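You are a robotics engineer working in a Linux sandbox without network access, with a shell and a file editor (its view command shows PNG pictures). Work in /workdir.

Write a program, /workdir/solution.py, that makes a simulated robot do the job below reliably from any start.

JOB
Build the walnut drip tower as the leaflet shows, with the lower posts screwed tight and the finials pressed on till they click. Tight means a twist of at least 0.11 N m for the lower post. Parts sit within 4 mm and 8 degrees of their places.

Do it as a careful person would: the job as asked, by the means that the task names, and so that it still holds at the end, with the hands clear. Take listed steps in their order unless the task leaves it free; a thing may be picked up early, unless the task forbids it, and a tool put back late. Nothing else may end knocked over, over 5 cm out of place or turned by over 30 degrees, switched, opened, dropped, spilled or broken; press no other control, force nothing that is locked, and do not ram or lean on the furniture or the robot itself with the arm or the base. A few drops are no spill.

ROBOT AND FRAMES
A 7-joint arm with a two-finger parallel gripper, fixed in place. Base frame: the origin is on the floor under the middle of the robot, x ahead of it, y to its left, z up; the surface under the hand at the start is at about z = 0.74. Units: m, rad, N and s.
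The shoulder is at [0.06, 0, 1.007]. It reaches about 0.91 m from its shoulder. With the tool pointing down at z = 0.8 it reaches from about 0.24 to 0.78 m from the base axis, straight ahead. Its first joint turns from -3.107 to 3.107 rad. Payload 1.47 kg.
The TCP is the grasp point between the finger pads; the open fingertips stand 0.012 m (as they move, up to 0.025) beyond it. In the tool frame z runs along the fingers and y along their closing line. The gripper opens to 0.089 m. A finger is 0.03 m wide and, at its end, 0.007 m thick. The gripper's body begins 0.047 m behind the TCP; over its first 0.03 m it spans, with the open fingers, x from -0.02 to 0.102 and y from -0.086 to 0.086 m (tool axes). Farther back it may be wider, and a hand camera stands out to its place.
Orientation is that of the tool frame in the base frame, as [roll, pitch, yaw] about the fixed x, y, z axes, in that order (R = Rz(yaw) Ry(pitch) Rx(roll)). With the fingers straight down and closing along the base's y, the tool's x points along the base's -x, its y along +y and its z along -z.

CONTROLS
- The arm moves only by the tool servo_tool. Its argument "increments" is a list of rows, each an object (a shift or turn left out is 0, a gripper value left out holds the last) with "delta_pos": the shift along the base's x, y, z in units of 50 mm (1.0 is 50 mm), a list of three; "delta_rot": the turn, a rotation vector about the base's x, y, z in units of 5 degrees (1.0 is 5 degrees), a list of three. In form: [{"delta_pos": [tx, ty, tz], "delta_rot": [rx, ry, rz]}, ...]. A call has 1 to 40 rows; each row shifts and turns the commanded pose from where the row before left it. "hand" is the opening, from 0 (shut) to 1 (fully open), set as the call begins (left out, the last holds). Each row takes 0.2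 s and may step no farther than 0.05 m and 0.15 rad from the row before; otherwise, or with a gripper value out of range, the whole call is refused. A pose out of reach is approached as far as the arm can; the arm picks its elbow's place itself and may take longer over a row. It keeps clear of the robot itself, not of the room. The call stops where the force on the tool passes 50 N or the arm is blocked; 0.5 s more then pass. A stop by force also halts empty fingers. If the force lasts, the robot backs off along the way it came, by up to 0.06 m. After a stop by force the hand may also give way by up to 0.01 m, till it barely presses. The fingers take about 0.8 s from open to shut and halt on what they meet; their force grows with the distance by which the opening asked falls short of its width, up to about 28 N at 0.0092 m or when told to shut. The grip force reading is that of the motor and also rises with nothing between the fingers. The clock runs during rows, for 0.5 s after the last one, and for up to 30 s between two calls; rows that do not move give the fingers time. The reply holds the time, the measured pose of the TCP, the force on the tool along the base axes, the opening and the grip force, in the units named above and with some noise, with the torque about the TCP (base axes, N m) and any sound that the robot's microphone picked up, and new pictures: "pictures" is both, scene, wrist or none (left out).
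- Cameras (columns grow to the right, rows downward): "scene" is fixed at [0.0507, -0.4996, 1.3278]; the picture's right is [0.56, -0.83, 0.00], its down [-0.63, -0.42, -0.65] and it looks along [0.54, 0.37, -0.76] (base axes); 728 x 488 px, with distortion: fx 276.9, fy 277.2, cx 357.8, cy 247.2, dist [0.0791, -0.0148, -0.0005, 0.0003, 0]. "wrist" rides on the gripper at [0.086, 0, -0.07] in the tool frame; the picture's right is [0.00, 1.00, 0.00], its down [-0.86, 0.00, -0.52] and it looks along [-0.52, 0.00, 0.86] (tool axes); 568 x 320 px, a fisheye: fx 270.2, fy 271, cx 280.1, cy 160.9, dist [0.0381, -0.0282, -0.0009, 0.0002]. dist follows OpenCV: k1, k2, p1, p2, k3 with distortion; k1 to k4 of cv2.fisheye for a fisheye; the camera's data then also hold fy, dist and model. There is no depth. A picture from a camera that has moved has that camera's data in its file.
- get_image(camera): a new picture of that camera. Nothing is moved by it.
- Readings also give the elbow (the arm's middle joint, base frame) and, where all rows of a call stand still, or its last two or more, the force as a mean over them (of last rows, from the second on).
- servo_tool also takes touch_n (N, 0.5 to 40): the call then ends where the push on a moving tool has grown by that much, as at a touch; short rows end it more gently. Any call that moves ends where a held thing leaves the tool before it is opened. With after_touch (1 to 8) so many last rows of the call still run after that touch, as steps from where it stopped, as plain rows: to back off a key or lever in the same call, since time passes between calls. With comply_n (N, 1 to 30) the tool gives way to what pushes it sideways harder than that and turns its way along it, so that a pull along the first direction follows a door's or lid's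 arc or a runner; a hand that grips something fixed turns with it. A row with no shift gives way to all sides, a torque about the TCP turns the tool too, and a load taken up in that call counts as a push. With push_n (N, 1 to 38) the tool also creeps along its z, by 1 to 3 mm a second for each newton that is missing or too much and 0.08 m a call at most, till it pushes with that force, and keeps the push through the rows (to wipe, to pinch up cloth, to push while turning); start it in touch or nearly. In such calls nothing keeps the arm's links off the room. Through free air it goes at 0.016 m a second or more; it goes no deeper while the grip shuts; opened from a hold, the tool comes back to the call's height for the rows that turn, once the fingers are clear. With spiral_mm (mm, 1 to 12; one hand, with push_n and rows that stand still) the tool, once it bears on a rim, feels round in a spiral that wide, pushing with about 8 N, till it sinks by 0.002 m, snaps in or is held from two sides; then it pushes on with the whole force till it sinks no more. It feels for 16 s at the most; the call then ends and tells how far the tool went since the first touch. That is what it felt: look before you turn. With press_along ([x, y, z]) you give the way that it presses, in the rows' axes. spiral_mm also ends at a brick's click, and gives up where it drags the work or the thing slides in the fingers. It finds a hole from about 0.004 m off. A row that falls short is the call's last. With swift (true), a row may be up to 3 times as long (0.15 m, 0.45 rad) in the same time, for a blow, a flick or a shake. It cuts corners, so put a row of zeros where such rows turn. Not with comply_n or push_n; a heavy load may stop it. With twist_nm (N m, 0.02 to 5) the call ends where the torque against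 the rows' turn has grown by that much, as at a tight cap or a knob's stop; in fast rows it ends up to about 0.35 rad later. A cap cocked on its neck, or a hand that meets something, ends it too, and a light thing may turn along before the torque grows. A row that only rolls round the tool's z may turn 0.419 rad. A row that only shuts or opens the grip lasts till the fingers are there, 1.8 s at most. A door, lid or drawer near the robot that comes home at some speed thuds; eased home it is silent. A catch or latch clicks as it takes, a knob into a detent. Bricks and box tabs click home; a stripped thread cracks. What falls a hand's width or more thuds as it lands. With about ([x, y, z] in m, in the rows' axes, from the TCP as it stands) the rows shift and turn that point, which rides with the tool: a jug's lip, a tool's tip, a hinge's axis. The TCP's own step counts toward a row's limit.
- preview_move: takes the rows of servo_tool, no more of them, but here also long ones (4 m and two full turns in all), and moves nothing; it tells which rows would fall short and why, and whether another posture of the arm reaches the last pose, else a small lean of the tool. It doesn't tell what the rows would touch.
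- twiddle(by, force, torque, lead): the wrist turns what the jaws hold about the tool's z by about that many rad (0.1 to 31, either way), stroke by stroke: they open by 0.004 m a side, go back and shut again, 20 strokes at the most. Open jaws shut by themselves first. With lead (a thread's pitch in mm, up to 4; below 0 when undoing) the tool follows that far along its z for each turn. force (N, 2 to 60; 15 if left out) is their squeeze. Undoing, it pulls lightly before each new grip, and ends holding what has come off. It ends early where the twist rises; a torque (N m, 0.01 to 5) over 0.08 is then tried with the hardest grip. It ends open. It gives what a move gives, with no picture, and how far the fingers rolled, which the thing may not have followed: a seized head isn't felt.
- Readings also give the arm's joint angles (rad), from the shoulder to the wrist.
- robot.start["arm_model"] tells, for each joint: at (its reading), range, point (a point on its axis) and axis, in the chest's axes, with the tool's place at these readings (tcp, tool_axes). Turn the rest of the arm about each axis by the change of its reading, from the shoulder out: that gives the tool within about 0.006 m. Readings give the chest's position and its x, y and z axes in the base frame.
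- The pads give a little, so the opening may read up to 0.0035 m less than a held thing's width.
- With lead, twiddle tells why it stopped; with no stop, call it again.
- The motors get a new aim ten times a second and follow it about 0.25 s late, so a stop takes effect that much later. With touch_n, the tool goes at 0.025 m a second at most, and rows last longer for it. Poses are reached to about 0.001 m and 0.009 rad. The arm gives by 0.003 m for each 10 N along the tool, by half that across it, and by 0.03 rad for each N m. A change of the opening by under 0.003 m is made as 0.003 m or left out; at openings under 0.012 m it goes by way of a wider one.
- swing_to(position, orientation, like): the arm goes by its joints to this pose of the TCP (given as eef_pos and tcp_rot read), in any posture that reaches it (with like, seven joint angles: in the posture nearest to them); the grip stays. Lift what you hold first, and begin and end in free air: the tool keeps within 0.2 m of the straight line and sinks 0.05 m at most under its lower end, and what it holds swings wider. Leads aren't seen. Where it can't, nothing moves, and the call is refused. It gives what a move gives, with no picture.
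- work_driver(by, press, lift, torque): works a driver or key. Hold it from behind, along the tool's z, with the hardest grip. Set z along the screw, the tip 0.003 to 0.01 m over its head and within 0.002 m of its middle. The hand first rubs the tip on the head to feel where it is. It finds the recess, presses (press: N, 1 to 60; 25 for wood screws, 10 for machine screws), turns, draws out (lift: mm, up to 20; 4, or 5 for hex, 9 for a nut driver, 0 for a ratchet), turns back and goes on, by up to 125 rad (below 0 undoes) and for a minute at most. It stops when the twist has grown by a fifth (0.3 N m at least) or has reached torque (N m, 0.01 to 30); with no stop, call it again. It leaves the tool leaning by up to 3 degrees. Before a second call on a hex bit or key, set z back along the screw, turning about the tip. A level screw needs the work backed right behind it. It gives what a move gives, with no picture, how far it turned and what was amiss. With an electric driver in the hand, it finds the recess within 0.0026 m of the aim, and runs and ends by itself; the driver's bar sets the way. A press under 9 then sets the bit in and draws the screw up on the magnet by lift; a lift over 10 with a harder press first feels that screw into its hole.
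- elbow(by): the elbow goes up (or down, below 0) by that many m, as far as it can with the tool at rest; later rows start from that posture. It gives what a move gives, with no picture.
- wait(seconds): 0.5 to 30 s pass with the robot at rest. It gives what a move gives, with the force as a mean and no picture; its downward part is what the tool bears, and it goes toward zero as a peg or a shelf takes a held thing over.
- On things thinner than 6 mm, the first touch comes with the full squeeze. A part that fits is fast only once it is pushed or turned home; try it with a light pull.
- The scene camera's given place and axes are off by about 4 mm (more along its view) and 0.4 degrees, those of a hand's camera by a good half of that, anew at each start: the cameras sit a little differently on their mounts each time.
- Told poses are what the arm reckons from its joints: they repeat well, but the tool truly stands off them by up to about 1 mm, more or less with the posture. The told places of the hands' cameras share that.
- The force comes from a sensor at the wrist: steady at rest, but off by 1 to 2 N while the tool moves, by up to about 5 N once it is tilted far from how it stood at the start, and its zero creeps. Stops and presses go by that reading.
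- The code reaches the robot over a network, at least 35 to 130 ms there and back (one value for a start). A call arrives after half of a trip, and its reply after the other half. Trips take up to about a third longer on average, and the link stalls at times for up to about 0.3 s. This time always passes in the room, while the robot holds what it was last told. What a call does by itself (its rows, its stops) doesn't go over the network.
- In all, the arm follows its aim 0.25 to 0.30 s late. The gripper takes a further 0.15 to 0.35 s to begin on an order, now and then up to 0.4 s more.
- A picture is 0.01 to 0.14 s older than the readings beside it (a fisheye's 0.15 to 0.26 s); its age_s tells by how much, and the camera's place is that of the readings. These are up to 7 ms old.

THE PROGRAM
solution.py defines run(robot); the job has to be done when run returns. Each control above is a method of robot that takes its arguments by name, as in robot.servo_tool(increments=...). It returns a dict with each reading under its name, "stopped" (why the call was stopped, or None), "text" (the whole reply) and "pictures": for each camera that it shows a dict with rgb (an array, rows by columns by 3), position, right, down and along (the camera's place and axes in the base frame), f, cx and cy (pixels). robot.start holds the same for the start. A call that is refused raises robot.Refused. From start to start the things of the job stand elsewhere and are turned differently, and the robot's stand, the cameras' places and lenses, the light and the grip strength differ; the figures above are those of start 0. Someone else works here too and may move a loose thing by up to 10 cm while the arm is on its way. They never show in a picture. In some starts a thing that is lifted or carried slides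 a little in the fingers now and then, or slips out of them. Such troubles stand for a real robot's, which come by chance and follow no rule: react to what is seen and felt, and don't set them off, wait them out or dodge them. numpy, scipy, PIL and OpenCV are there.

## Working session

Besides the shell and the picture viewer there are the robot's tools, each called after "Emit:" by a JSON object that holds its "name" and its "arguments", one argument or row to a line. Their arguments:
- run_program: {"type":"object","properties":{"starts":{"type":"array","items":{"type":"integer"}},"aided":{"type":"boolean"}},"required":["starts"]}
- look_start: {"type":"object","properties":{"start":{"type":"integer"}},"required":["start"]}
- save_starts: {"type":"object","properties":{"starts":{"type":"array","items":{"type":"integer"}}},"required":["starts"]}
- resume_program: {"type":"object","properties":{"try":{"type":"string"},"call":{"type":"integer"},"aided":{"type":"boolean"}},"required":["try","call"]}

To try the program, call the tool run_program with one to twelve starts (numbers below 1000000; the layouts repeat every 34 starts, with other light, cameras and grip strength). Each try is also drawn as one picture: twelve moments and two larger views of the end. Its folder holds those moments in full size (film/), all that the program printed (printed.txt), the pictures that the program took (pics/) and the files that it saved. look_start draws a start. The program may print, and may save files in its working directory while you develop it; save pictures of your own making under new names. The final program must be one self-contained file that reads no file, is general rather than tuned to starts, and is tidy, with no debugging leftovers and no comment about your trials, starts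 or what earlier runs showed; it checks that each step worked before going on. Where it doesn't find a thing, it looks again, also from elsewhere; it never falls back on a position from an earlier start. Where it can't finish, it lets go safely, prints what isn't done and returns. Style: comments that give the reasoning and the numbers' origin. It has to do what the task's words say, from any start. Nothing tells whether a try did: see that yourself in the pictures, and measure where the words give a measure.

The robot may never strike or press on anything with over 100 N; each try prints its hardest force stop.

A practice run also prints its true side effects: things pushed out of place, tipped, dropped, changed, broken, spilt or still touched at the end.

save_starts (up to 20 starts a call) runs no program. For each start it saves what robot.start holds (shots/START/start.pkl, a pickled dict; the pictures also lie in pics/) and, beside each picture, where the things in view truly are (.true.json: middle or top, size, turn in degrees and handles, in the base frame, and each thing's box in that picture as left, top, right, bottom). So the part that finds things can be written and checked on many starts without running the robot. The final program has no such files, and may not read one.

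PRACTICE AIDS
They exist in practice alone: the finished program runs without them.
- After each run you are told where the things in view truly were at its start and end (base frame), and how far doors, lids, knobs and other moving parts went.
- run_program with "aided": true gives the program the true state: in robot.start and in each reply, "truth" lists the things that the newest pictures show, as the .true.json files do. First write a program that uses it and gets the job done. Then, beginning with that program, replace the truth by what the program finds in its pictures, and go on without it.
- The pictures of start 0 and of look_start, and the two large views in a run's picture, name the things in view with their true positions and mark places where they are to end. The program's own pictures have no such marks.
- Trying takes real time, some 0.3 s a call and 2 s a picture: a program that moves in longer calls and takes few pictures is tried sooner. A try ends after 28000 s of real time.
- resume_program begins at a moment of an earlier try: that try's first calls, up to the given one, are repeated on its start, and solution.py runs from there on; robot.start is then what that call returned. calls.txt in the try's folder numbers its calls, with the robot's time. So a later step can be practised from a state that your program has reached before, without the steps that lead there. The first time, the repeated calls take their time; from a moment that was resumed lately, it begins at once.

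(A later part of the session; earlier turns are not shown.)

```bash
cd /workdir; sed -n 250,400p src/70_job.py
```

```text
    def adopt(self, thing):
        """Take a fit for a loose part, unless it is mere chance. Reaching for it will tell."""
        if thing.rating > 0.8 * least_rating(thing.shape):
            self.room.loose.append(thing)
        return thing in self.room.loose

    def look_round(self, point):
        """Pictures of a place from above it, to the left, nearer the robot and to the right."""
        views, toward = [], outward(point)
        # The hand is on the robot's side of the camera, and needs room there.
        middle = SHOULDER + heading(toward) * np.clip(np.linalg.norm((point - SHOULDER)[:2]), 0.42, 0.75)
        for side in (-1.9, np.pi, 1.9):
            eye = (middle + heading(toward + side) * 0.09) * [1, 1, 0]
            back = np.clip(np.arctan2((eye - point) @ heading(toward), 0.3), 0, LENS_TILT)
            options = [camera_pose(eye + UP * z, toward, back + slant)
                       for z in (1.04, 1.12, 1.2, 1.28, 1.36) for slant in (0, -0.3) if z > point[2] + 0.15]
            views += self.visit(options, 0.0, 0.03)
        return views

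    def look_close(self, thing):
        """Slanting pictures of a thing from three sides, as near as there is room."""
        views = []
        for side in (-2.0, 0.0, 2.0):
            hands = [(hand_pose([0, 0, 0], outward(thing.middle) + side + spin, lean), distance)
                     for distance, lean, spin in product((0.19, 0.23, 0.28), (-0.2, 0.1, 0.45, 0.8), (0, 0.5, -0.5))]
            with self.minding(thing):
                views += self.visit([hand.shifted(thing.middle - (hand @ LENS).apply(UP * distance))
                                     for hand, distance in hands], 0.0, 0.02)
        return views

    def track_down(self, shape, views, last=None):
        """What is most like a missing part in some pictures, as a close look shows it; its rating may be 0.

        With last, the part as it was last known, only its surroundings are searched.
        """
        def tempered(thing, factor=1.0):
            misses = sum(old.shape is shape and np.linalg.norm(old.middle - thing.middle) < 0.015 for old in self.misses)
            return Thing(shape, thing.pose, thing.rating * factor * 0.8 ** misses)

        chart, near = Chart(views), last and last.middle
        # Seen from several sides, a standing part covers no one place of the table in all pictures.
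        found = self.candidates(shape, views, chart, (), near=near, share=0.15)
        found += self.candidates(shape, views, chart, RESTING_TILTS[shape], near=near)
        found += filter(None, [self.remeasure(Thing(shape, self.seat(self.step)), views)] * (self.step.shape is shape))
        found = sorted(map(tempered, found), key=lambda thing: -thing.rating)
        found[1:1] = [last] if last in self.room.doubtful else []
        checked = [Thing(shape, Pose([0, 0, 0]))]
        while found and len(checked) <= 3 and not sure(checked[-1]):
            alike = [thing for thing in found if overlap(thing, found[0])]
            found = [thing for thing in found if thing not in alike]
            close = self.look_close(alike[0])
            fits = [polish(thing, close + views * (len(close) < 2), self.others()) for thing in alike]
            checked.append(tempered(max(fits, key=lambda thing: thing.rating), 1.0 if len(close) > 1 else 0.7))
        return max(checked, key=lambda thing: thing.rating)

    def hunt(self, last):
        """Look for a part that isn't where it was: round that place, and then all over the table."""
        views = self.look_round(last.middle)
        # A part that fell may have hit others.
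        for thing in self.room.loose * (bool(views) and last not in self.room.doubtful):
            if (np.linalg.norm((thing.middle - last.middle)[:2]) < 0.16 and best_views(views, thing.middle, 1)
                    and not self.remeasure(thing, views)):
                self.room.loose.remove(thing)
                self.room.doubtful.append(thing)
                self.lost.append(thing)
        return self.comb(self.track_down(last.shape, views, last))

    def recover(self):
        """Look for the first of the lost parts. True if it was found."""
        last = self.lost[0]
        found = self.hunt(last)
        self.lost.remove(last)
        if last in self.room.doubtful:
            self.room.doubtful.remove(last)
        return self.adopt(found)

    def comb(self, found):
        """Unless what was found is beyond doubt, see whether new pictures of the whole table show something better."""
        if sure(found):
            return found
        return max(found, self.track_down(found.shape, self.survey(CHANCE.uniform(3, 12))), key=lambda thing: thing.rating)

    # ---- taking a part

    def remeasure(self, thing, views):
        """A known thing as new pictures show it, or None if it is no longer there."""
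        if not views:
            return None
        others = self.others(thing)
        near = lattice(0.003, 0.001)
        guess = Thing(thing.shape, thing.pose.shifted(near[match(thing, views, near).argmax()]))
        lean = 0.02 if np.sin(thing.pose.tilt) < 0.1 else 0.1
        (guess,), _ = fit([guess], views, [0.003, 0.003, 0.002, lean, lean, lean], others, (6, 4))
        guess = settle(guess, views, others, 0.002, lean)
        return guess if guess.rating > least_rating(thing.shape) else None

    def grounded(self, thing, views):
        """A thing that rests on the table or a tray is known better by that than by the pictures."""
        floor = self.floor(thing.middle)
        skin = thing.pose.apply(thing.shape.skin)
        lowest = skin[skin[:, 2].argmin()]
        if thing.pose.tilt > 3 * DEG and abs(self.floor(lowest) - lowest[2]) < 2.5 * MM:
            return Thing(thing.shape, thing.pose.raised(self.floor(lowest) - lowest[2]))
        if thing.pose.tilt > 3 * DEG or abs(thing.pose.p[2] - floor) > 4 * MM:
            return thing
        upright = Thing(thing.shape, Pose([*thing.middle[:2], floor], turn(UP * thing.pose.yaw)))
        return fit([upright], views, [0.002, 0.002, 0.0003, 0.004, 0.004, 0.02], self.others(thing))[0][0]

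    def over_base(self, thing):
        skin = self.room.tower[0].pose.local(thing.pose.apply(thing.shape.skin))
        return (abs(skin[:, :2]) < BASE.half[:2]).all(1).any()

    def lift_for(self, thing):
        """How far a thing has to rise to be clear of its holder or seat, and of low neighbours."""
        hovers = [step.hover * MM for step in STEPS if step.shape is thing.shape and self.over_base(thing)]
        return max(hovers + [0.055 if thing.shape is VALVE else 0.035])

    def plan(self, thing, places, hover):
        for options in (grasps, spare_grasps):
            plan = plan_move(self.room, self.arm.aim, thing, self.lift_for(thing), places, hover, options(thing.shape))
            if plan:
                return plan
        return None

    def grip(self, plan):
        """Look at a loose thing from close by, and close the fingers on it."""
        thing, grasp, shape = plan.thing, plan.grasp, plan.thing.shape
        approach = backed(plan.pick @ grasp.hand, grasp.back)
        views = self.side_view(approach, grasp.opening) + [self.go(approach, grasp.opening)]
        seen = self.remeasure(thing, views)
        self.room.loose.remove(thing)
        if not seen or not self.remeasure(seen, views[-1:]):
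            self.misses.append(thing)
            raise Lost(f"the {shape.name} isn't where it was", thing)
        seen = self.grounded(seen, views)
        for tray in self.trays:
            if abs(TRAY.beyond(tray.pose.local(seen.middle))) < shape.radius + 0.025:
                self.refit_tray(tray, views, 0.001, (3, 2, 1.5))
        hand = respun(shape, seen.pose, plan.pick) @ grasp.hand
        if self.room.gap([hand], grasp.balls) < -0.5 * MM:
            self.room.loose.append(seen)
            raise Trouble(f"the {shape.name} needs another grasp")
        self.arm.straight(backed(hand, grasp.back - 0.005), rest=1)
        if self.feel(backed(hand, 0.006), 6, 0.005):
            self.feel(hand, 6)
        # Taken across, the rubber ring is only squeezed a little, or it would fold.
        squeeze = 4 * MM * (shape is RING and grasp.width > 0.03)
        if np.linalg.norm(self.arm.pose.p - hand.p) < 3 * MM:
            self.arm.grip(grasp.width - squeeze if squeeze else 0.0)
        self.grasp = grasp
```

```bash
cd /workdir; sed -n 400,530p src/70_job.py
```

```text
        self.grasp = grasp
        if abs(self.arm.width + squeeze / 2 - grasp.width) > 3 * MM:
            self.misses.append(seen)
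            self.let_go()
            raise Lost(f"the fingers have missed the {shape.name}", seen)
        # The pads centre and straighten the part along their closing line.
        self.held = Thing(shape, grasp.hand.inverse().shifted((hand.p - self.arm.pose.p) @ hand.R * [1, 0, 1]))
        self.grasp = grasp._replace(hand=self.held.pose.inverse(), width=grasp.width - squeeze)

    def take(self, plan):
        self.grip(plan)
        self.check_hold(self.rise(self.lift_for(plan.thing)))

    def rise(self, height):
        """Go straight up, and take a picture there."""
        if not self.move(line(self.arm.aim, self.arm.aim.raised(height), 0.012), rest=3, look=True):
            raise Trouble("the arm was stopped as it rose")
        return self.view()

    def carried(self):
        return Thing(self.held.shape, self.arm.pose @ self.held.pose)

    def check_hold(self, view):
        """Measure how the part sits in the fingers. True if it has slid."""
        pose, slid, self.support = measure_hold(view, Thing(self.held.shape, self.grasp.hand.inverse()))
        self.held = Thing(self.held.shape, pose)
        if slid:
            self.grasp = self.grasp._replace(hand=pose.inverse())
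        return slid

    def let_go(self):
        """Open the fingers and draw the hand back, with a picture from there."""
        self.held = None
        self.arm.grip(self.grasp.opening)
        self.arm.straight(backed(self.arm.aim, self.grasp.back), 0.015, rest=3, look=True)
        return self.view()

    # ---- setting a part down

    def carry(self, places, hover, grasp):
        """Carry the held part to just over the place that suits the hand best; returns the picture from there."""
        for _ in range(3):
            best = best_hold(self.room, places, self.grasp, hover, []) or best_hold(self.room, places, grasp, hover, [])
            if not best:
                break
            view = self.go(best[1].raised(hover) @ self.held.pose.inverse())
            # After a small slide, lining up will do.
            self.check_hold(view)
            if angle_between(self.carried().pose.axis, best[1].axis) < 4 * DEG:
                return best[1], view
        raise Trouble(f"the {self.held.shape.name} sits too askew in the fingers")

    def insert(self, seat, entry, slack, push, tries):
        """Lower the held part onto its seat; where it lands on the rim, try again a little to each side.

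        It is seated once it stands less than slack too high. Returns whether it is.
        """
        over = respun(self.held.shape, seat, self.carried().pose).raised(entry + 2.5 * MM) @ self.held.pose.inverse()
        # The readings of these short steps steady the aim.
        if not all(self.feel(over.raised(height), step=0.005) for height in (0.006, 0.004, 0.002, 0)):
            return False
        around = [heading(a + r) * r * MM for r in (0.9, 1.8, 2.7) for a in np.arange(0, 6.2, 1.05 / r ** 0.5)]
        for aside in around[:tries]:
            self.feel(self.arm.aim.raised(-entry - 4.5 * MM), push)
            if self.carried().pose.p[2] < seat.p[2] + slack:
                return True
            self.move(line(self.arm.aim, self.arm.aim.raised(max(over.p[2] - self.arm.aim.p[2], 0)), 0.004), rest=1)
            if not self.feel(over.shifted(aside)):
                break
        return False

    def set_in(self, locate, entry, slack, push, hover, view):
        """Insert the held part where locate finds its seat in a picture; if it won't go, look again and try longer."""
        for tries in (1, 7, 24):
            seat = locate(view)
            if self.insert(seat, entry, slack, push, tries):
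                return
            view = self.rise(max(seat.p[2] + hover - self.carried().pose.p[2], 0.012))
            self.check_hold(view)
        raise Trouble(f"the {self.held.shape.name} doesn't go into its place")

    def clearance(self, spots, ignore):
        """How far spots are from the nearest thing, and from the nearest thing or rim of a tray."""
        low = spots * [1, 1, 0] + UP * (TABLE + 0.015)
        room = np.min([other.distance(low) for other in self.others(ignore, *self.trays)], 0)
        return room, np.min([abs(TRAY.beyond(tray.pose.local(low))) for tray in self.trays] + [room], 0)

    def free_spots(self, ignore=None):
        """A few places well within reach that have the most room round them; a tray's rim stops what rolls."""
        grid = product(*(np.arange(0.06 - half, half - 0.06, 0.015) for half in self.room.table.shape.half[:2]), [0])
        spots = np.array([[*point[:2], self.floor(point)] for point in self.room.table.pose.apply(list(grid))])
        room, rims = self.clearance(spots, ignore)
        merit = (np.minimum(room, 0.1) - 2 * np.maximum(0.06 - rims, 0) + 0.02 * (spots[:, 2] > TABLE)
                 - 0.2 * abs(np.linalg.norm((spots - SHOULDER)[:, :2], axis=1) - 0.5)
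                 - 0.04 * np.linalg.norm(spots - (ignore or self.carried()).middle, axis=1))
        chosen = []
        for spot in spots[np.argsort(-merit)]:
            if len(chosen) < 3 and all(np.linalg.norm(spot - old) > 0.08 for old in chosen):
                chosen.append(spot)
        return chosen

    def rests(self, shape, ignore=None):
        """Sets of poses in which a part may be left on a free spot, the most useful first."""
        def clear(thing):
            skin = thing.pose.apply(shape.skin) + UP * 0.003
            return all(other.distance(skin).min() > 0.002 for other in self.others(ignore))

        spots = self.free_spots(ignore)
        for tilt in RELEASE_TILTS[shape]:
            yaws = np.arange(0, 6.2, 30 * DEG) if tilt % 180 or not shape.round else [0]
            things = filter(clear, (resting(shape, tilt * DEG, yaw, spot) for spot in spots for yaw in yaws))
            places = [pose for thing in things for pose in spins(shape, thing.pose, rolls=[0])]
            if places:
                yield places

    def set_down(self, places):
        """Leave the held part at one of some free places, and see how it has settled."""
        shape = self.held.shape
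        place, _ = self.carry(places, 0.025, self.grasp)
        self.feel(self.arm.aim.raised(-0.035), 4)
        seen = self.remeasure(Thing(shape, place), [self.let_go()])
        if place.tilt > 8 * DEG or not seen:
            self.rise(0.04)
            raise Lost(f"the {shape.name} was laid down to be taken anew", Thing(shape, place))
        self.room.loose.append(seen)

    def put_aside(self, thing):
        """Move a part to a free spot, if it can be reached."""
        for places in self.rests(thing.shape, thing):
            plan = self.plan(thing, places, 0.025)
            if plan:
```

```bash
cd /workdir; cat src/30_arm.py
```

```text
# ----------------------------------------------------------- hand and arm

TABLE = 0.74
SHOULDER = np.array([0.06, 0.0, 1.007])
FULL_OPENING = 0.089
LINK_RADIUS = 0.07
FLIP = np.diag([1.0, -1.0, -1.0])
# The hand camera in the tool frame; its columns are right, down and along.
LENS = Pose([0.086, 0, -0.07], [[0, -0.8556, -0.5176], [1, 0, 0], [0, -0.5176, 0.8556]])
LENS_TILT = 31.2 * DEG


def hand_pose(p, yaw, lean=0.0, roll=0.0):
    """The hand pointing down, its camera on the side yaw; a lean lifts the camera."""
    return Pose(p, Rotation.from_euler("ZXY", [yaw, roll, -lean]).as_matrix() @ FLIP)


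def hand_angles(pose):
    yaw, roll, pitch = Rotation.from_matrix(pose.R @ FLIP).as_euler("ZXY")
    return yaw, -pitch, roll


def outward(p):
    return bearing(p - SHOULDER)


def tip_depth(width):
    """How far the fingertips stand beyond the TCP: they swing on 55 mm links."""
    return np.sqrt(0.055 ** 2 - (width / 2 - 0.009) ** 2) - 0.030


def hand_balls(width):
    """The hand as balls (x, y, z, radius) in the tool frame; the fingertips come first."""
    tip, pad = tip_depth(width), width / 2
    # Along their edges the points are so close that a tray's rim can't pass between them.
    edges = [(x, 0) for x in np.linspace(-0.015, 0.015, 9)] + list(product((-0.015, 0.015), np.arange(4, 21, 4) * MM))
    balls = [(x, side * (pad + y), tip - z, 0.0) for side in (-1, 1)
             for x, z in edges + [(0, 0.007), (0, 0.014)] for y in (0, 0.007 + z / 6)]
    for side in (-1, 1):
        for x in (-0.01, 0, 0.01):
            balls += [(x, side * (pad + 0.006), tip - 0.025, 0.006), (x, side * (pad + 0.009), tip - 0.039, 0.009)]
        balls += [(0, side * (pad + 0.016), tip - 0.058, 0.016), (0, side * (pad + 0.028), tip - 0.08, 0.015)]
    balls += [(0, y, -0.07, 0.024) for y in (-0.032, -0.011, 0.011, 0.032)]
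    balls += [(0, y, z, 0.036) for y in (-0.02, 0.02) for z in (-0.095, -0.13)]
    balls += [(0, 0, z, 0.044) for z in (-0.17, -0.21, -0.25)]
    balls += [(-0.043, 0, -0.088, 0.024), (-0.043, 0, -0.113, 0.024)]          # sensor box
    balls += [(0.05, 0, -0.115, 0.012), (0.07, 0, -0.10, 0.012), (0.093, 0, -0.081, 0.025)]  # camera
    return np.array(balls)


def postures(poses):
    """For each pose: the joint angles with the elbow up, the arm's spare reach, and points along its links.

    Link lengths are those of robot.start["arm_model"]. The wrist lies 0.247 m
    behind the TCP and 0.076 m to the side, in the plane of forearm and tool.
    """
    def dot(a, b):
        return (a * b).sum(1)

    def link(slope):
        return out * np.sin(slope)[:, None] + UP * np.cos(slope)[:, None]

    upper, fore = np.hypot(0.0525, 0.293), np.hypot(0.0775, 0.3425)
    p, x, z = np.array([(pose.p - SHOULDER, pose.R[:, 0], pose.axis) for pose in poses]).swapaxes(0, 1)
    forearm = unit(p * [1, 1, 0])
    for _ in range(8):
        side = unit(forearm - dot(forearm, z)[:, None] * z)
        wrist = p - 0.247 * z - 0.076 * side
        out, span = unit(wrist * [1, 1, 0]), np.linalg.norm(wrist, axis=1)
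        slope, d = np.arccos(wrist[:, 2] / span), np.clip(span, 0.06, upper + fore)
        first = slope - np.arccos(np.minimum(1, (upper ** 2 + d * d - fore ** 2) / (2 * upper * d)))
        second = slope + np.arccos(np.minimum(1, (fore ** 2 + d * d - upper ** 2) / (2 * fore * d))) + 0.2225
        before, forearm = forearm, link(second)
    normal, hinge = np.cross(UP, out), np.cross(side, z)
    q = np.array([bearing(out.T), first - 0.1773, 0 * first, second - first + 0.1773,
                  np.arctan2(dot(np.cross(normal, hinge), forearm), dot(normal, hinge)),
                  np.arccos(np.clip(dot(forearm, z), -1, 1)), np.arctan2(dot(np.cross(side, x), z), dot(side, x))])
    # Keep off the mast behind the shoulder, the joints' limits, and the straight wrist, where the arm has to whirl.
    usable = ((abs(q[0]) < 1.8) & (q[3] < 3.08) & (abs(q[4]) < 1.9) & (q[5] > 0.3) & (q[5] < 2.9) & (abs(q[6]) < 2.9)
              & (dot(before, forearm) > np.cos(0.05)))
    elbow = upper * link(first)
    links = SHOULDER + np.concatenate([np.linspace(0 * elbow, elbow, 5, axis=1), np.linspace(elbow, wrist, 7, axis=1)], 1)
    return Postures(q.T, np.where(usable, upper + fore - span, -1.0), links)


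Postures = namedtuple("Postures", "angles spare links")


def to_polar(pose):
    """Bearing, distance and height from the shoulder's axis, and the hand's angles to that bearing."""
    yaw, lean, roll = hand_angles(pose)
    v = pose.p - SHOULDER
    return np.array([bearing(v), np.hypot(*v[:2]), pose.p[2], wrap(yaw - bearing(v)), lean, roll])


def from_polar(c):
    p = SHOULDER * [1, 1, 0] + heading(c[0]) * c[1] + UP * c[2]
    return hand_pose(p, c[0] + c[3], c[4], c[5])


def polar_span(a, b):
    """The length of the way between two polar poses, and the hand's turn on it."""
    d = b - a
    return (np.linalg.norm([d[0] * max(a[1], b[1]), d[1], d[2]]),
            np.linalg.norm([d[0] + d[3], d[4], d[5]]) + abs(d[5]) / 2)


def arc(start, end, step, swing=0.14):
    """Poses from start to end that go round the shoulder and never wind the wrist past its stop."""
    a, b = to_polar(start), to_polar(end)
    count = int(np.ceil(max(*np.divide(polar_span(a, b), (step, swing)), 1e-6)))
    return [from_polar(a + (b - a) * k / count) for k in range(1, count + 1)]


def backed(hand, distance):
    return hand.shifted(-hand.axis * distance)


def detours(end):
    """Places by which to leave or reach a pose: higher, nearer the robot, with the hand as it is or straight."""
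    c = to_polar(end)
    heights = [c[2] + 0.025, c[2] + 0.06] + [z for z in (0.94, 1.01, 1.08, 1.15, 1.22, 1.3) if z > c[2] + 0.08]
    radii = [c[1]] + [r for r in (c[1] - 0.04, 0.55, 0.45, 0.32) if r < c[1] - 0.03]
    attitudes = [c[3:]] + [[0, lean, 0] for lean in (0, 0.5) if np.linalg.norm(c[3:] - [0, lean, 0]) > 0.45]
    return ([backed(end, 0.04), backed(end, 0.08)]
            + [from_polar([c[0], r, z, *angles]) for z, r, angles in product(heights, radii, attitudes)])


def shafts(low, high):
    """Places a hand's length from the high end of a way, between which a carried part can rise or sink."""
    heights = [z for z in (low.p[2], low.p[2] + 0.05, low.p[2] + 0.12) if z < high.p[2] - 0.05] + [high.p[2] + 0.005]
    return [Pose([*(high.p + 0.15 * heading(angle))[:2], z], high.R)
            for angle in np.arange(0, 6.2, 45 * DEG) for z in heights if len(heights) > 1]


def line(start, end, step):
    shift, swing = end.p - start.p, turn_between(start.R, end.R)
    count = int(np.ceil(max(np.linalg.norm(shift) / step, np.linalg.norm(swing) / 0.14, 1e-6)))
    return [start.nudged(np.r_[shift, swing] * k / count) for k in range(1, count + 1)]


class Trouble(Exception):
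    """A step did not go as it should."""


class Stopped(Trouble):
    """The arm did not get where it was sent."""


class Lost(Trouble):
    """A part is not where it was thought to be."""

    def __init__(self, message, thing):
        super().__init__(message)
        self.thing = thing


class Room:
    """What the arm has to keep clear of."""

    def __init__(self):
        self.fixtures, self.loose, self.tower = [], [], []
        self.doubtful = []          # what the arm keeps clear of, though it may not be there
        self.table, self.bins = None, []
        self.whim = 0.0             # how much chance has a say in the plans, so that one that failed isn't repeated

    @property
    def things(self):
        return self.fixtures + self.loose + self.tower

    def gaps(self, poses, balls, ignore=()):
        """For each pose, how near the arm and the hand's balls come to anything, up to 5 cm; -1 out of reach."""
        arm = postures(poses)
        hands = np.array([pose.R for pose in poses]) @ balls[:, :3].T + np.array([pose.p for pose in poses])[..., None]
        gaps = np.full(len(poses), 0.05)
        for centres, radii in ((hands, balls[:, 3]), (arm.links.swapaxes(1, 2), np.full(arm.links.shape[1], LINK_RADIUS))):
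            gaps = np.minimum(gaps, (centres[:, 2] - radii).min(1) - TABLE)
            low, high = (centres - radii).min(2), (centres + radii).max(2)
            for thing in self.things + self.doubtful:
                near = ((low < thing.box[1] + np.maximum(gaps, 0)[:, None]) & (high > thing.box[0] - np.maximum(gaps, 0)[:, None])).all(1)
                if near.any() and thing not in ignore:
                    gaps[near] = np.minimum(gaps[near], (thing.distance(centres[near].swapaxes(1, 2)) - radii).min(1))
        return np.where(arm.spare > 0.001, gaps, -1.0)

    def gap(self, poses, balls, ignore=()):
        return self.gaps(poses, balls, ignore).min()

    def peril(self, poses):
        """How far poses are into the zone where a part that fell would be gone: the table's margin and the bins."""
        points = np.array([pose.p for pose in poses]) * [1, 1, 0] + UP * (TABLE + 0.05)
        depths = [self.table.distance(points + UP * 0.05)] + [-box.distance(points) for box in self.bins]
        return np.maximum(np.max(depths, 0) + 0.06, 0)

    def route(self, start, goal, balls, ignore=(), laden=False):
        """The legs of a short, free way, or None. Legs are checked only once the shortest way leads over them."""
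        ends = np.array([start.p, goal.p])
        tight = np.maximum(self.gaps([start, goal], balls, ignore), -0.004)

        def toll(poses):
            """A way may be as tight as its ends are there; farther on it needs 8 mm, and should have 3 cm."""
            gaps = self.gaps(poses, balls, ignore)
            away = np.linalg.norm(np.array([pose.p for pose in poses])[:, None] - ends, axis=2)
            # At the very edge of the postures that are planned with, the arm may stand just beyond it.
            gaps[(gaps == -1) & (away[:, 0] < 0.04) & (tight[0] == -0.004)] = 0.008
            needed = np.minimum(0.008, (np.minimum(0.7 * tight, tight - MM) + 0.15 * away).min(1))
            wanted = np.minimum(0.03, (tight + 0.3 * away).min(1))
            risk = laden and max(0, self.peril(poses).max() - self.peril([start, goal]).max() - 0.005)
            return np.inf if (gaps < needed).any() else 25 * max(0, (wanted - gaps).max()) + min(5 * risk, 0.35)

        low, high = sorted((start, goal), key=lambda end: end.p[2])
        extras = shafts(low, high) if laden else []
        if not extras and toll(arc(start, goal, 0.012, 0.07)) == 0:
            return [(start, goal)]
        stops = [start, goal] + [pose for pose in detours(start) + detours(goal) + extras if toll([pose]) < 0.4]
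        polar = [to_polar(stop) for stop in stops]
        costs = np.array([[np.dot(polar_span(a, b), (1, 0.08)) + 0.02 for a in polar] for b in polar])
        # A part is carried low, where a fall would do the least harm.
        heights = np.array([max(stop.p[2] - low.p[2], 0) for stop in stops])
        costs *= 1 + laden * 5 * (heights + heights[:, None])
        checked = set()
        while len(checked) < 1600:
            lengths, before = dijkstra(costs, indices=0, return_predecessors=True)
            if np.isinf(lengths[1]):
                break
            way = [1]
            while way[0]:
                way.insert(0, before[way[0]])
            legs = [leg for leg in zip(way, way[1:]) if leg not in checked]
            if not legs:
                return [(stops[a], stops[b]) for a, b in zip(way, way[1:])]
            # Legs mostly fail at the ends of a way, and grossly, which a coarse look shows sooner.
            a, b = min(legs, key=min)
            checked |= {(a, b), (b, a)}
            extra = toll(arc(stops[a], stops[b], 0.06, 0.4))
            if np.isfinite(extra):
                extra = toll(arc(stops[a], stops[b], 0.012, 0.07))
            costs[a, b] = costs[b, a] = costs[a, b] + extra
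            # Where one leg is blocked, others from the same stops mostly are, so other stops get their turn.
            costs[[a, b]] += 0.01 * np.isinf(extra)
        return None


class Arm:
    """The robot's controls, in terms of poses.

    Rows move the commanded pose, and the joints settle up to 0.6 mm off it, now
    to this side, now to that. So aim, the estimate of that pose, follows the
    readings only slowly; going by each reading would double the scatter.
    """

    def __init__(self, robot):
        self.robot, self.heard = robot, ""
        self.read(robot.start)

    def read(self, reply, aim=None):
        self.reply = reply
        self.pose = Pose(reply["eef_pos"], Rotation.from_euler("xyz", reply["tcp_rot"]).as_matrix())
        self.width = reply["gripper_width"]
        self.force = np.array(reply.get("mean force", reply["wrist_force"]))
        self.stopped = reply["stopped"]
        self.heard += "".join(row for row in reply["text"].splitlines() if row.startswith("heard"))
        self.aim = self.pose
        if aim and not self.stopped:
            miss = np.r_[self.pose.p - aim.p, turn_between(aim.R, self.pose.R)]
            if np.linalg.norm(miss[:3]) < 2.5 * MM and np.linalg.norm(miss[3:]) < 0.02:
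                self.aim = aim.nudged(0.3 * miss)

    def follow(self, poses, rest=0, width=None, look=False, **options):
        """Go through poses, one row each, then rest for some rows. True if nothing stopped the arm."""
        poses = list(poses)
        poses += [poses[-1] if poses else self.aim] * rest
        if width is not None:
            options["hand"] = float(np.clip(width / FULL_OPENING, 0, 1))
        while poses:
            # A call has 40 rows at most; where another follows, two of them let the arm catch up.
            part, poses = (poses, []) if len(poses) <= 40 else (poses[:38] + poses[37:38] * 2, poses[38:])
            rows = [{} if new is old else {"delta_pos": ((new.p - old.p) / 0.05).tolist(),
                                           "delta_rot": (turn_between(old.R, new.R) / (5 * DEG)).tolist()}
                    for old, new in zip([self.aim] + part, part)]
            if look and not poses:
                options["pictures"] = "wrist"
            self.read(self.robot.servo_tool(increments=rows, **options), part[-1])
            if self.stopped:
                return False
            if poses:
                poses[:1] = line(self.aim, poses[0], 0.048)
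        return True

    def straight(self, goal, step=0.02, **options):
        return self.follow(line(self.aim, goal, step), **options)

    def shift(self, by, step=0.02, **options):
        return self.straight(self.aim.shifted(by), step, **options)

    def grip(self, width, **options):
        self.follow([], rest=1, width=width, **options)

    def unwind(self, pose):
        """Go to a pose by the joints, into the posture with which the ways are planned."""
        orientation = Rotation.from_matrix(pose.R).as_euler("xyz")
        with suppress(self.robot.Refused):
            self.read(self.robot.swing_to(position=pose.p.tolist(), orientation=orientation.tolist(),
                                          like=postures([pose]).angles[0].tolist()))

    def lift_elbow(self):
        """Long moves let the elbow drift sideways, and the ways are planned with it on top."""
        if np.linalg.norm(self.reply["elbow"] - postures([self.pose]).links[0, 4]) > 0.06:
            self.read(self.robot.elbow(by=0.15))
```

```bash
cd /workdir; cat src/60_plan.py src/10_geom.py
```

```text
# --------------------------------------------------------- choosing a grasp

# Where a part is pinched, in mm: the width there, the height of that place, and
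# how far the fingertips may reach past it (the deepest hold first).
# The rubber ring would squash across, so it is taken by its wall, off its axis:
# the edges of the 30 mm finger inside meet the bore 11 mm from the middle.
Band = namedtuple("Band", "width height depths asides off", defaults=[(0, 5, -5, 9, -9), 0])
BANDS = {LOWER_POST: [Band(20, 120, (20, 14))], UPPER_POST: [Band(20, 126, (20, 14))],
         CARAFE: [Band(49.5, 97, (16, 11))], COVER: [Band(54, 14, (10, 6))],
         SHELF: [Band(58, 8, (10, 6))], RING: [Band(15.7, 14, (4, 3), (0,), 19.1)],
         BREW_GLASS: [Band(56, 86, (16, 10))], FILTER: [Band(12, 56, (10, 7))],
         DISH: [Band(59, 15, (11, 7))],
         FINIAL: [Band(21, 11, (9, 6)), Band(21, 14, (6, 4, 2.5), (0, 6, -6, 9, -9, -11, -13))],
         VALVE: [Band(48, 46, (9, 4)), Band(35, 33, (5, 3))],
         WATER_GLASS: [Band(59, 88, (16, 10))], LID: [Band(18, 26, (11, 7))]}

# A part that has fallen is taken from any side and wherever it can be (width, height),
# and where it lies low, with the tips or a corner of the pads (aside, depth).
SPARE_BANDS = {LOWER_POST: [(20, 108), (20, 70), (20, 30)], UPPER_POST: [(20, 114), (20, 70), (20, 30)],
               CARAFE: [(49.5, 90), (81, 35)], COVER: [(54, 11.5), (40, 3)], SHELF: [(58, 6)],
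               RING: [(54, 12), (43.4, 3)], BREW_GLASS: [(56, 80), (56, 55), (56, 34)], FILTER: [(12, 51), (48, 2.3)],
               DISH: [(59, 11), (49, 3)], FINIAL: [(20.5, 9), (20.5, 13)], VALVE: [(48, 44), (35, 33), (10, 17)],
               WATER_GLASS: [(59, 82), (58, 55), (57, 34)], LID: [(18, 20), (61, 9), (54, 3)]}
SPARE_HOLDS = [(0, 14), (0, 8), (6, 7), (-6, 7), (0, 4), (10, 5), (-10, 5), (12, 3), (-12, 3)]
LEANS = np.array([0, 8, -8, 16, -16, 24, -24, 32, 38, 44, 50]) * DEG

# hand: the hand's pose in the part's frame. back: how far it draws back to be clear of the part.
Grasp = namedtuple("Grasp", "hand width opening back balls cost")
Plan = namedtuple("Plan", "thing grasp pick cost")


@lru_cache(None)
def padded_balls(*widths):
    """The hand at some openings, with a margin of 4 mm on all but the fingers, whose place is known best."""
    balls = np.vstack([hand_balls(width) for width in widths])
    balls[balls[:, 3] > 0.01, 3] += 4 * MM
    return balls


def as_grasps(shape, options):
    """Grasps, the best first, from options of (cost, place on the part, width, lean, aside, depth) in mm."""
    found = []
    for (cost, place, width, lean, aside, depth), play in product(options, (12, 6)):
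        width, opening = width * MM, min((width + play) * MM, FULL_OPENING)
        hand = hand_pose(np.array(place) * MM, 0, lean)
        hand = hand.shifted(-hand.R @ [aside * MM, 0, tip_depth(width) - depth * MM])
        balls = padded_balls(width + 2 * MM)
        if (shape.distance(hand.apply(balls[:, :3])) - balls[:, 3]).min() > 0:
            back = tip_depth(opening) - hand.local(shape.skin)[:, 2].min() + 0.018
            found.append(Grasp(hand, width, opening, back, padded_balls(width, opening), cost + 0.3 * (play < 12)))
    return sorted(found, key=lambda grasp: grasp.cost)


@lru_cache(None)
def grasps(shape):
    """The ways to hold a standing part. The best is upright, deep, and in the middle of the pads.

    Off their middle, the fingers keep away from a wall, or their lower corner from the floor.
    """
    return as_grasps(shape, [
        (order + abs(lean) / (25 * DEG) + 0.3 * band.depths.index(depth) + (aside / 12) ** 2 + abs(along) / 60,
         (along, band.off, band.height), band.width, lean, aside, depth)
        for order, band in enumerate(BANDS[shape])
        for lean, depth, aside, along in product(LEANS, band.depths, band.asides, (0,) if shape.round else (0, -30))])


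@lru_cache(None)
def spare_grasps(shape):
    return as_grasps(shape, [
        (0.3 * order + 6 / depth + (aside / 14) ** 2 + abs(along) / 60, (along, 0, height), width, lean, aside, depth)
        for order, (width, height) in enumerate(SPARE_BANDS[shape])
        for lean, (aside, depth), along in product(np.arange(-180, 180, 7.5) * DEG, SPARE_HOLDS,
                                                   (0,) if shape.round else (0, 30, -30, 60, -60))])


def spins(shape, pose, rolls=(0, -22, 22)):
    """The poses that are one and the same for this part, and in which the fingers close about on the level."""
    if not shape.round:
        return [pose, pose @ Pose([0, 0, 0], turn(UP * np.pi))]
    if np.sin(pose.tilt) < 0.15:
        return [pose @ Pose([0, 0, 0], turn(UP * yaw)) for yaw in np.arange(0, 6.2, 7.5 * DEG)]
    R = turn(UP * bearing(pose.axis)) @ turn([0, pose.tilt, 0])
    return [Pose(pose.p, R @ turn(UP * (side + roll) * DEG)) for side in (0, 180) for roll in rolls]


def best_hold(room, poses, grasp, lift, ignore):
    """Of a part's poses, the one that suits the hand best, as (cost, pose); None if none does."""
    # Most fail at once, as the hand would point upward or reach below the table top.
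    ups = np.array([pose.R[2] for pose in poses])
    heights = np.array([pose.p[2] for pose in poses]) + ups @ grasp.hand.p
    lowest = heights + (ups @ grasp.hand.R @ grasp.balls[:, :3].T - grasp.balls[:, 3]).min(1)
    poses = [poses[k] for k in np.flatnonzero((ups @ grasp.hand.axis < 0.05) & (lowest > TABLE))]
    if not poses:
        return None
    hands = [pose @ grasp.hand for pose in poses]
    arm = postures(hands)
    costs = (0.12 * abs(arm.angles[:, 6]) + 0.1 * abs(arm.angles[:, 4]) + np.maximum(0, 1 - arm.spare / 0.02)
             + 3 * np.maximum(0, 0.5 - arm.angles[:, 5])
             + [4 * abs(hand.R[2, 1]) + 2 * max(0.7 + hand.axis[2], 0) for hand in hands]
             + CHANCE.uniform(0, room.whim, len(hands)))
    usable = [k for k in np.argsort(costs) if arm.spare[k] > 0.003]
    if not usable:
        return None
    best = None
    for k in np.array(usable)[room.gaps([hands[k] for k in usable], grasp.balls, ignore) > 0.8 * MM]:
        if best and costs[k] >= best[0]:
            break
        # A little higher the floor no longer counts, and what is left is the room at the sides.
        ways = [hands[k].raised(h) for h in np.linspace(0.008, lift, int(lift / 0.012) + 2)]
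        ways += [backed(hands[k], d) for d in np.linspace(0.012, grasp.back, int(grasp.back / 0.012) + 1)]
        gap = room.gap(ways, grasp.balls, ignore)
        cost = costs[k] + 2 * max(0, 1 - gap / (8 * MM))
        if gap > 0.8 * MM and (not best or cost < best[0]):
            best = cost, poses[k]
    return best


def skin_balls(thing):
    skin = thing.pose.apply(thing.shape.skin)
    return np.c_[skin, np.zeros(len(skin))]


def plan_move(room, start, thing, lift, places, hover, options):
    """The one of some grasps that serves best both for taking a thing and for setting it in one of the places."""
    best, dead_ends, picks = Plan(None, None, None, np.inf), 0, spins(thing.shape, thing.pose)
    for grasp in options:
        if grasp.cost + 0.3 >= best.cost or dead_ends > 5:
            break
        pick = best_hold(room, picks, grasp, lift, [thing])
        place = pick and best_hold(room, places, grasp, hover, [thing])
        if place and grasp.cost + pick[0] + place[0] < best.cost:
            hand = pick[1] @ grasp.hand
            laden = np.vstack([padded_balls(grasp.width), skin_balls(Thing(thing.shape, grasp.hand.inverse()))])
            if (room.route(start, backed(hand, grasp.back), padded_balls(grasp.opening))
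                    and room.route(hand.raised(lift), place[1].raised(hover) @ grasp.hand, laden, [thing])):
                best = Plan(thing, grasp, pick[1], grasp.cost + pick[0] + place[0])
            else:
                dead_ends += 1
    return best if best.thing else None


def respun(shape, pose, like):
    """The same pose of a part, spun about its axis to be as near as possible to another."""
    if shape.round:
        return Pose(pose.p, turn(cross(like.axis, pose.axis) / np.sinc(angle_between(like.axis, pose.axis) / np.pi)) @ like.R)
    return max(spins(shape, pose), key=lambda spun: spun.R[:, 0] @ like.R[:, 0])
from collections import namedtuple
from contextlib import contextmanager, suppress
from functools import lru_cache
from itertools import islice, product

import cv2
import numpy as np
from scipy import ndimage
from scipy.sparse.csgraph import dijkstra
from scipy.spatial.transform import Rotation

MM = 0.001
DEG = np.pi / 180
UP = np.array([0.0, 0.0, 1.0])
CHANCE = np.random.default_rng(0)


# ---------------------------------------------------------------- geometry

def unit(v):
    v = np.asarray(v, float)
    return v / (np.linalg.norm(v, axis=-1, keepdims=True) + 1e-12)


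def cross(a, b):
    return np.array([a[1] * b[2] - a[2] * b[1], a[2] * b[0] - a[0] * b[2], a[0] * b[1] - a[1] * b[0]])


def turn(vector):
    """The rotation matrix of a rotation vector."""
    return Rotation.from_rotvec(np.asarray(vector, float)).as_matrix()


def turn_between(old, new):
    """The rotation vector that carries one orientation into another."""
    return Rotation.from_matrix(new @ old.T).as_rotvec()


def heading(angle):
    return np.array([np.cos(angle), np.sin(angle), 0.0])


def bearing(v):
    return np.arctan2(v[1], v[0])


def wrap(angle):
    return (angle + np.pi) % (2 * np.pi) - np.pi


def angle_between(a, b):
    return np.arccos(np.clip(unit(a) @ unit(b), -1, 1))


class Pose:
    """A place and an orientation."""

    def __init__(self, p, R=None):
        self.p = np.array(p, float)
        self.R = np.eye(3) if R is None else np.array(R, float)

    def __matmul__(self, other):
        return Pose(self.p + self.R @ other.p, self.R @ other.R)

    def inverse(self):
        back = np.linalg.inv(self.R)    # unlike the transpose, this doesn't let rounding errors grow
        return Pose(-back @ self.p, back)

    def apply(self, points):
        return np.asarray(points, float) @ self.R.T + self.p

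    def local(self, points):
        return (np.asarray(points, float) - self.p) @ self.R

    def shifted(self, shift):
        return Pose(self.p + shift, self.R)

    def raised(self, height):
        return self.shifted(UP * height)

    def nudged(self, six):
        """Shifted and turned about its own origin, along the outer axes."""
        return Pose(self.p + six[:3], turn(six[3:]) @ self.R)

    @property
    def axis(self):
        return self.R[:, 2]

    @property
    def tilt(self):
        return angle_between(self.axis, UP)

    @property
    def yaw(self):
        return bearing(self.R[:, 0])
```

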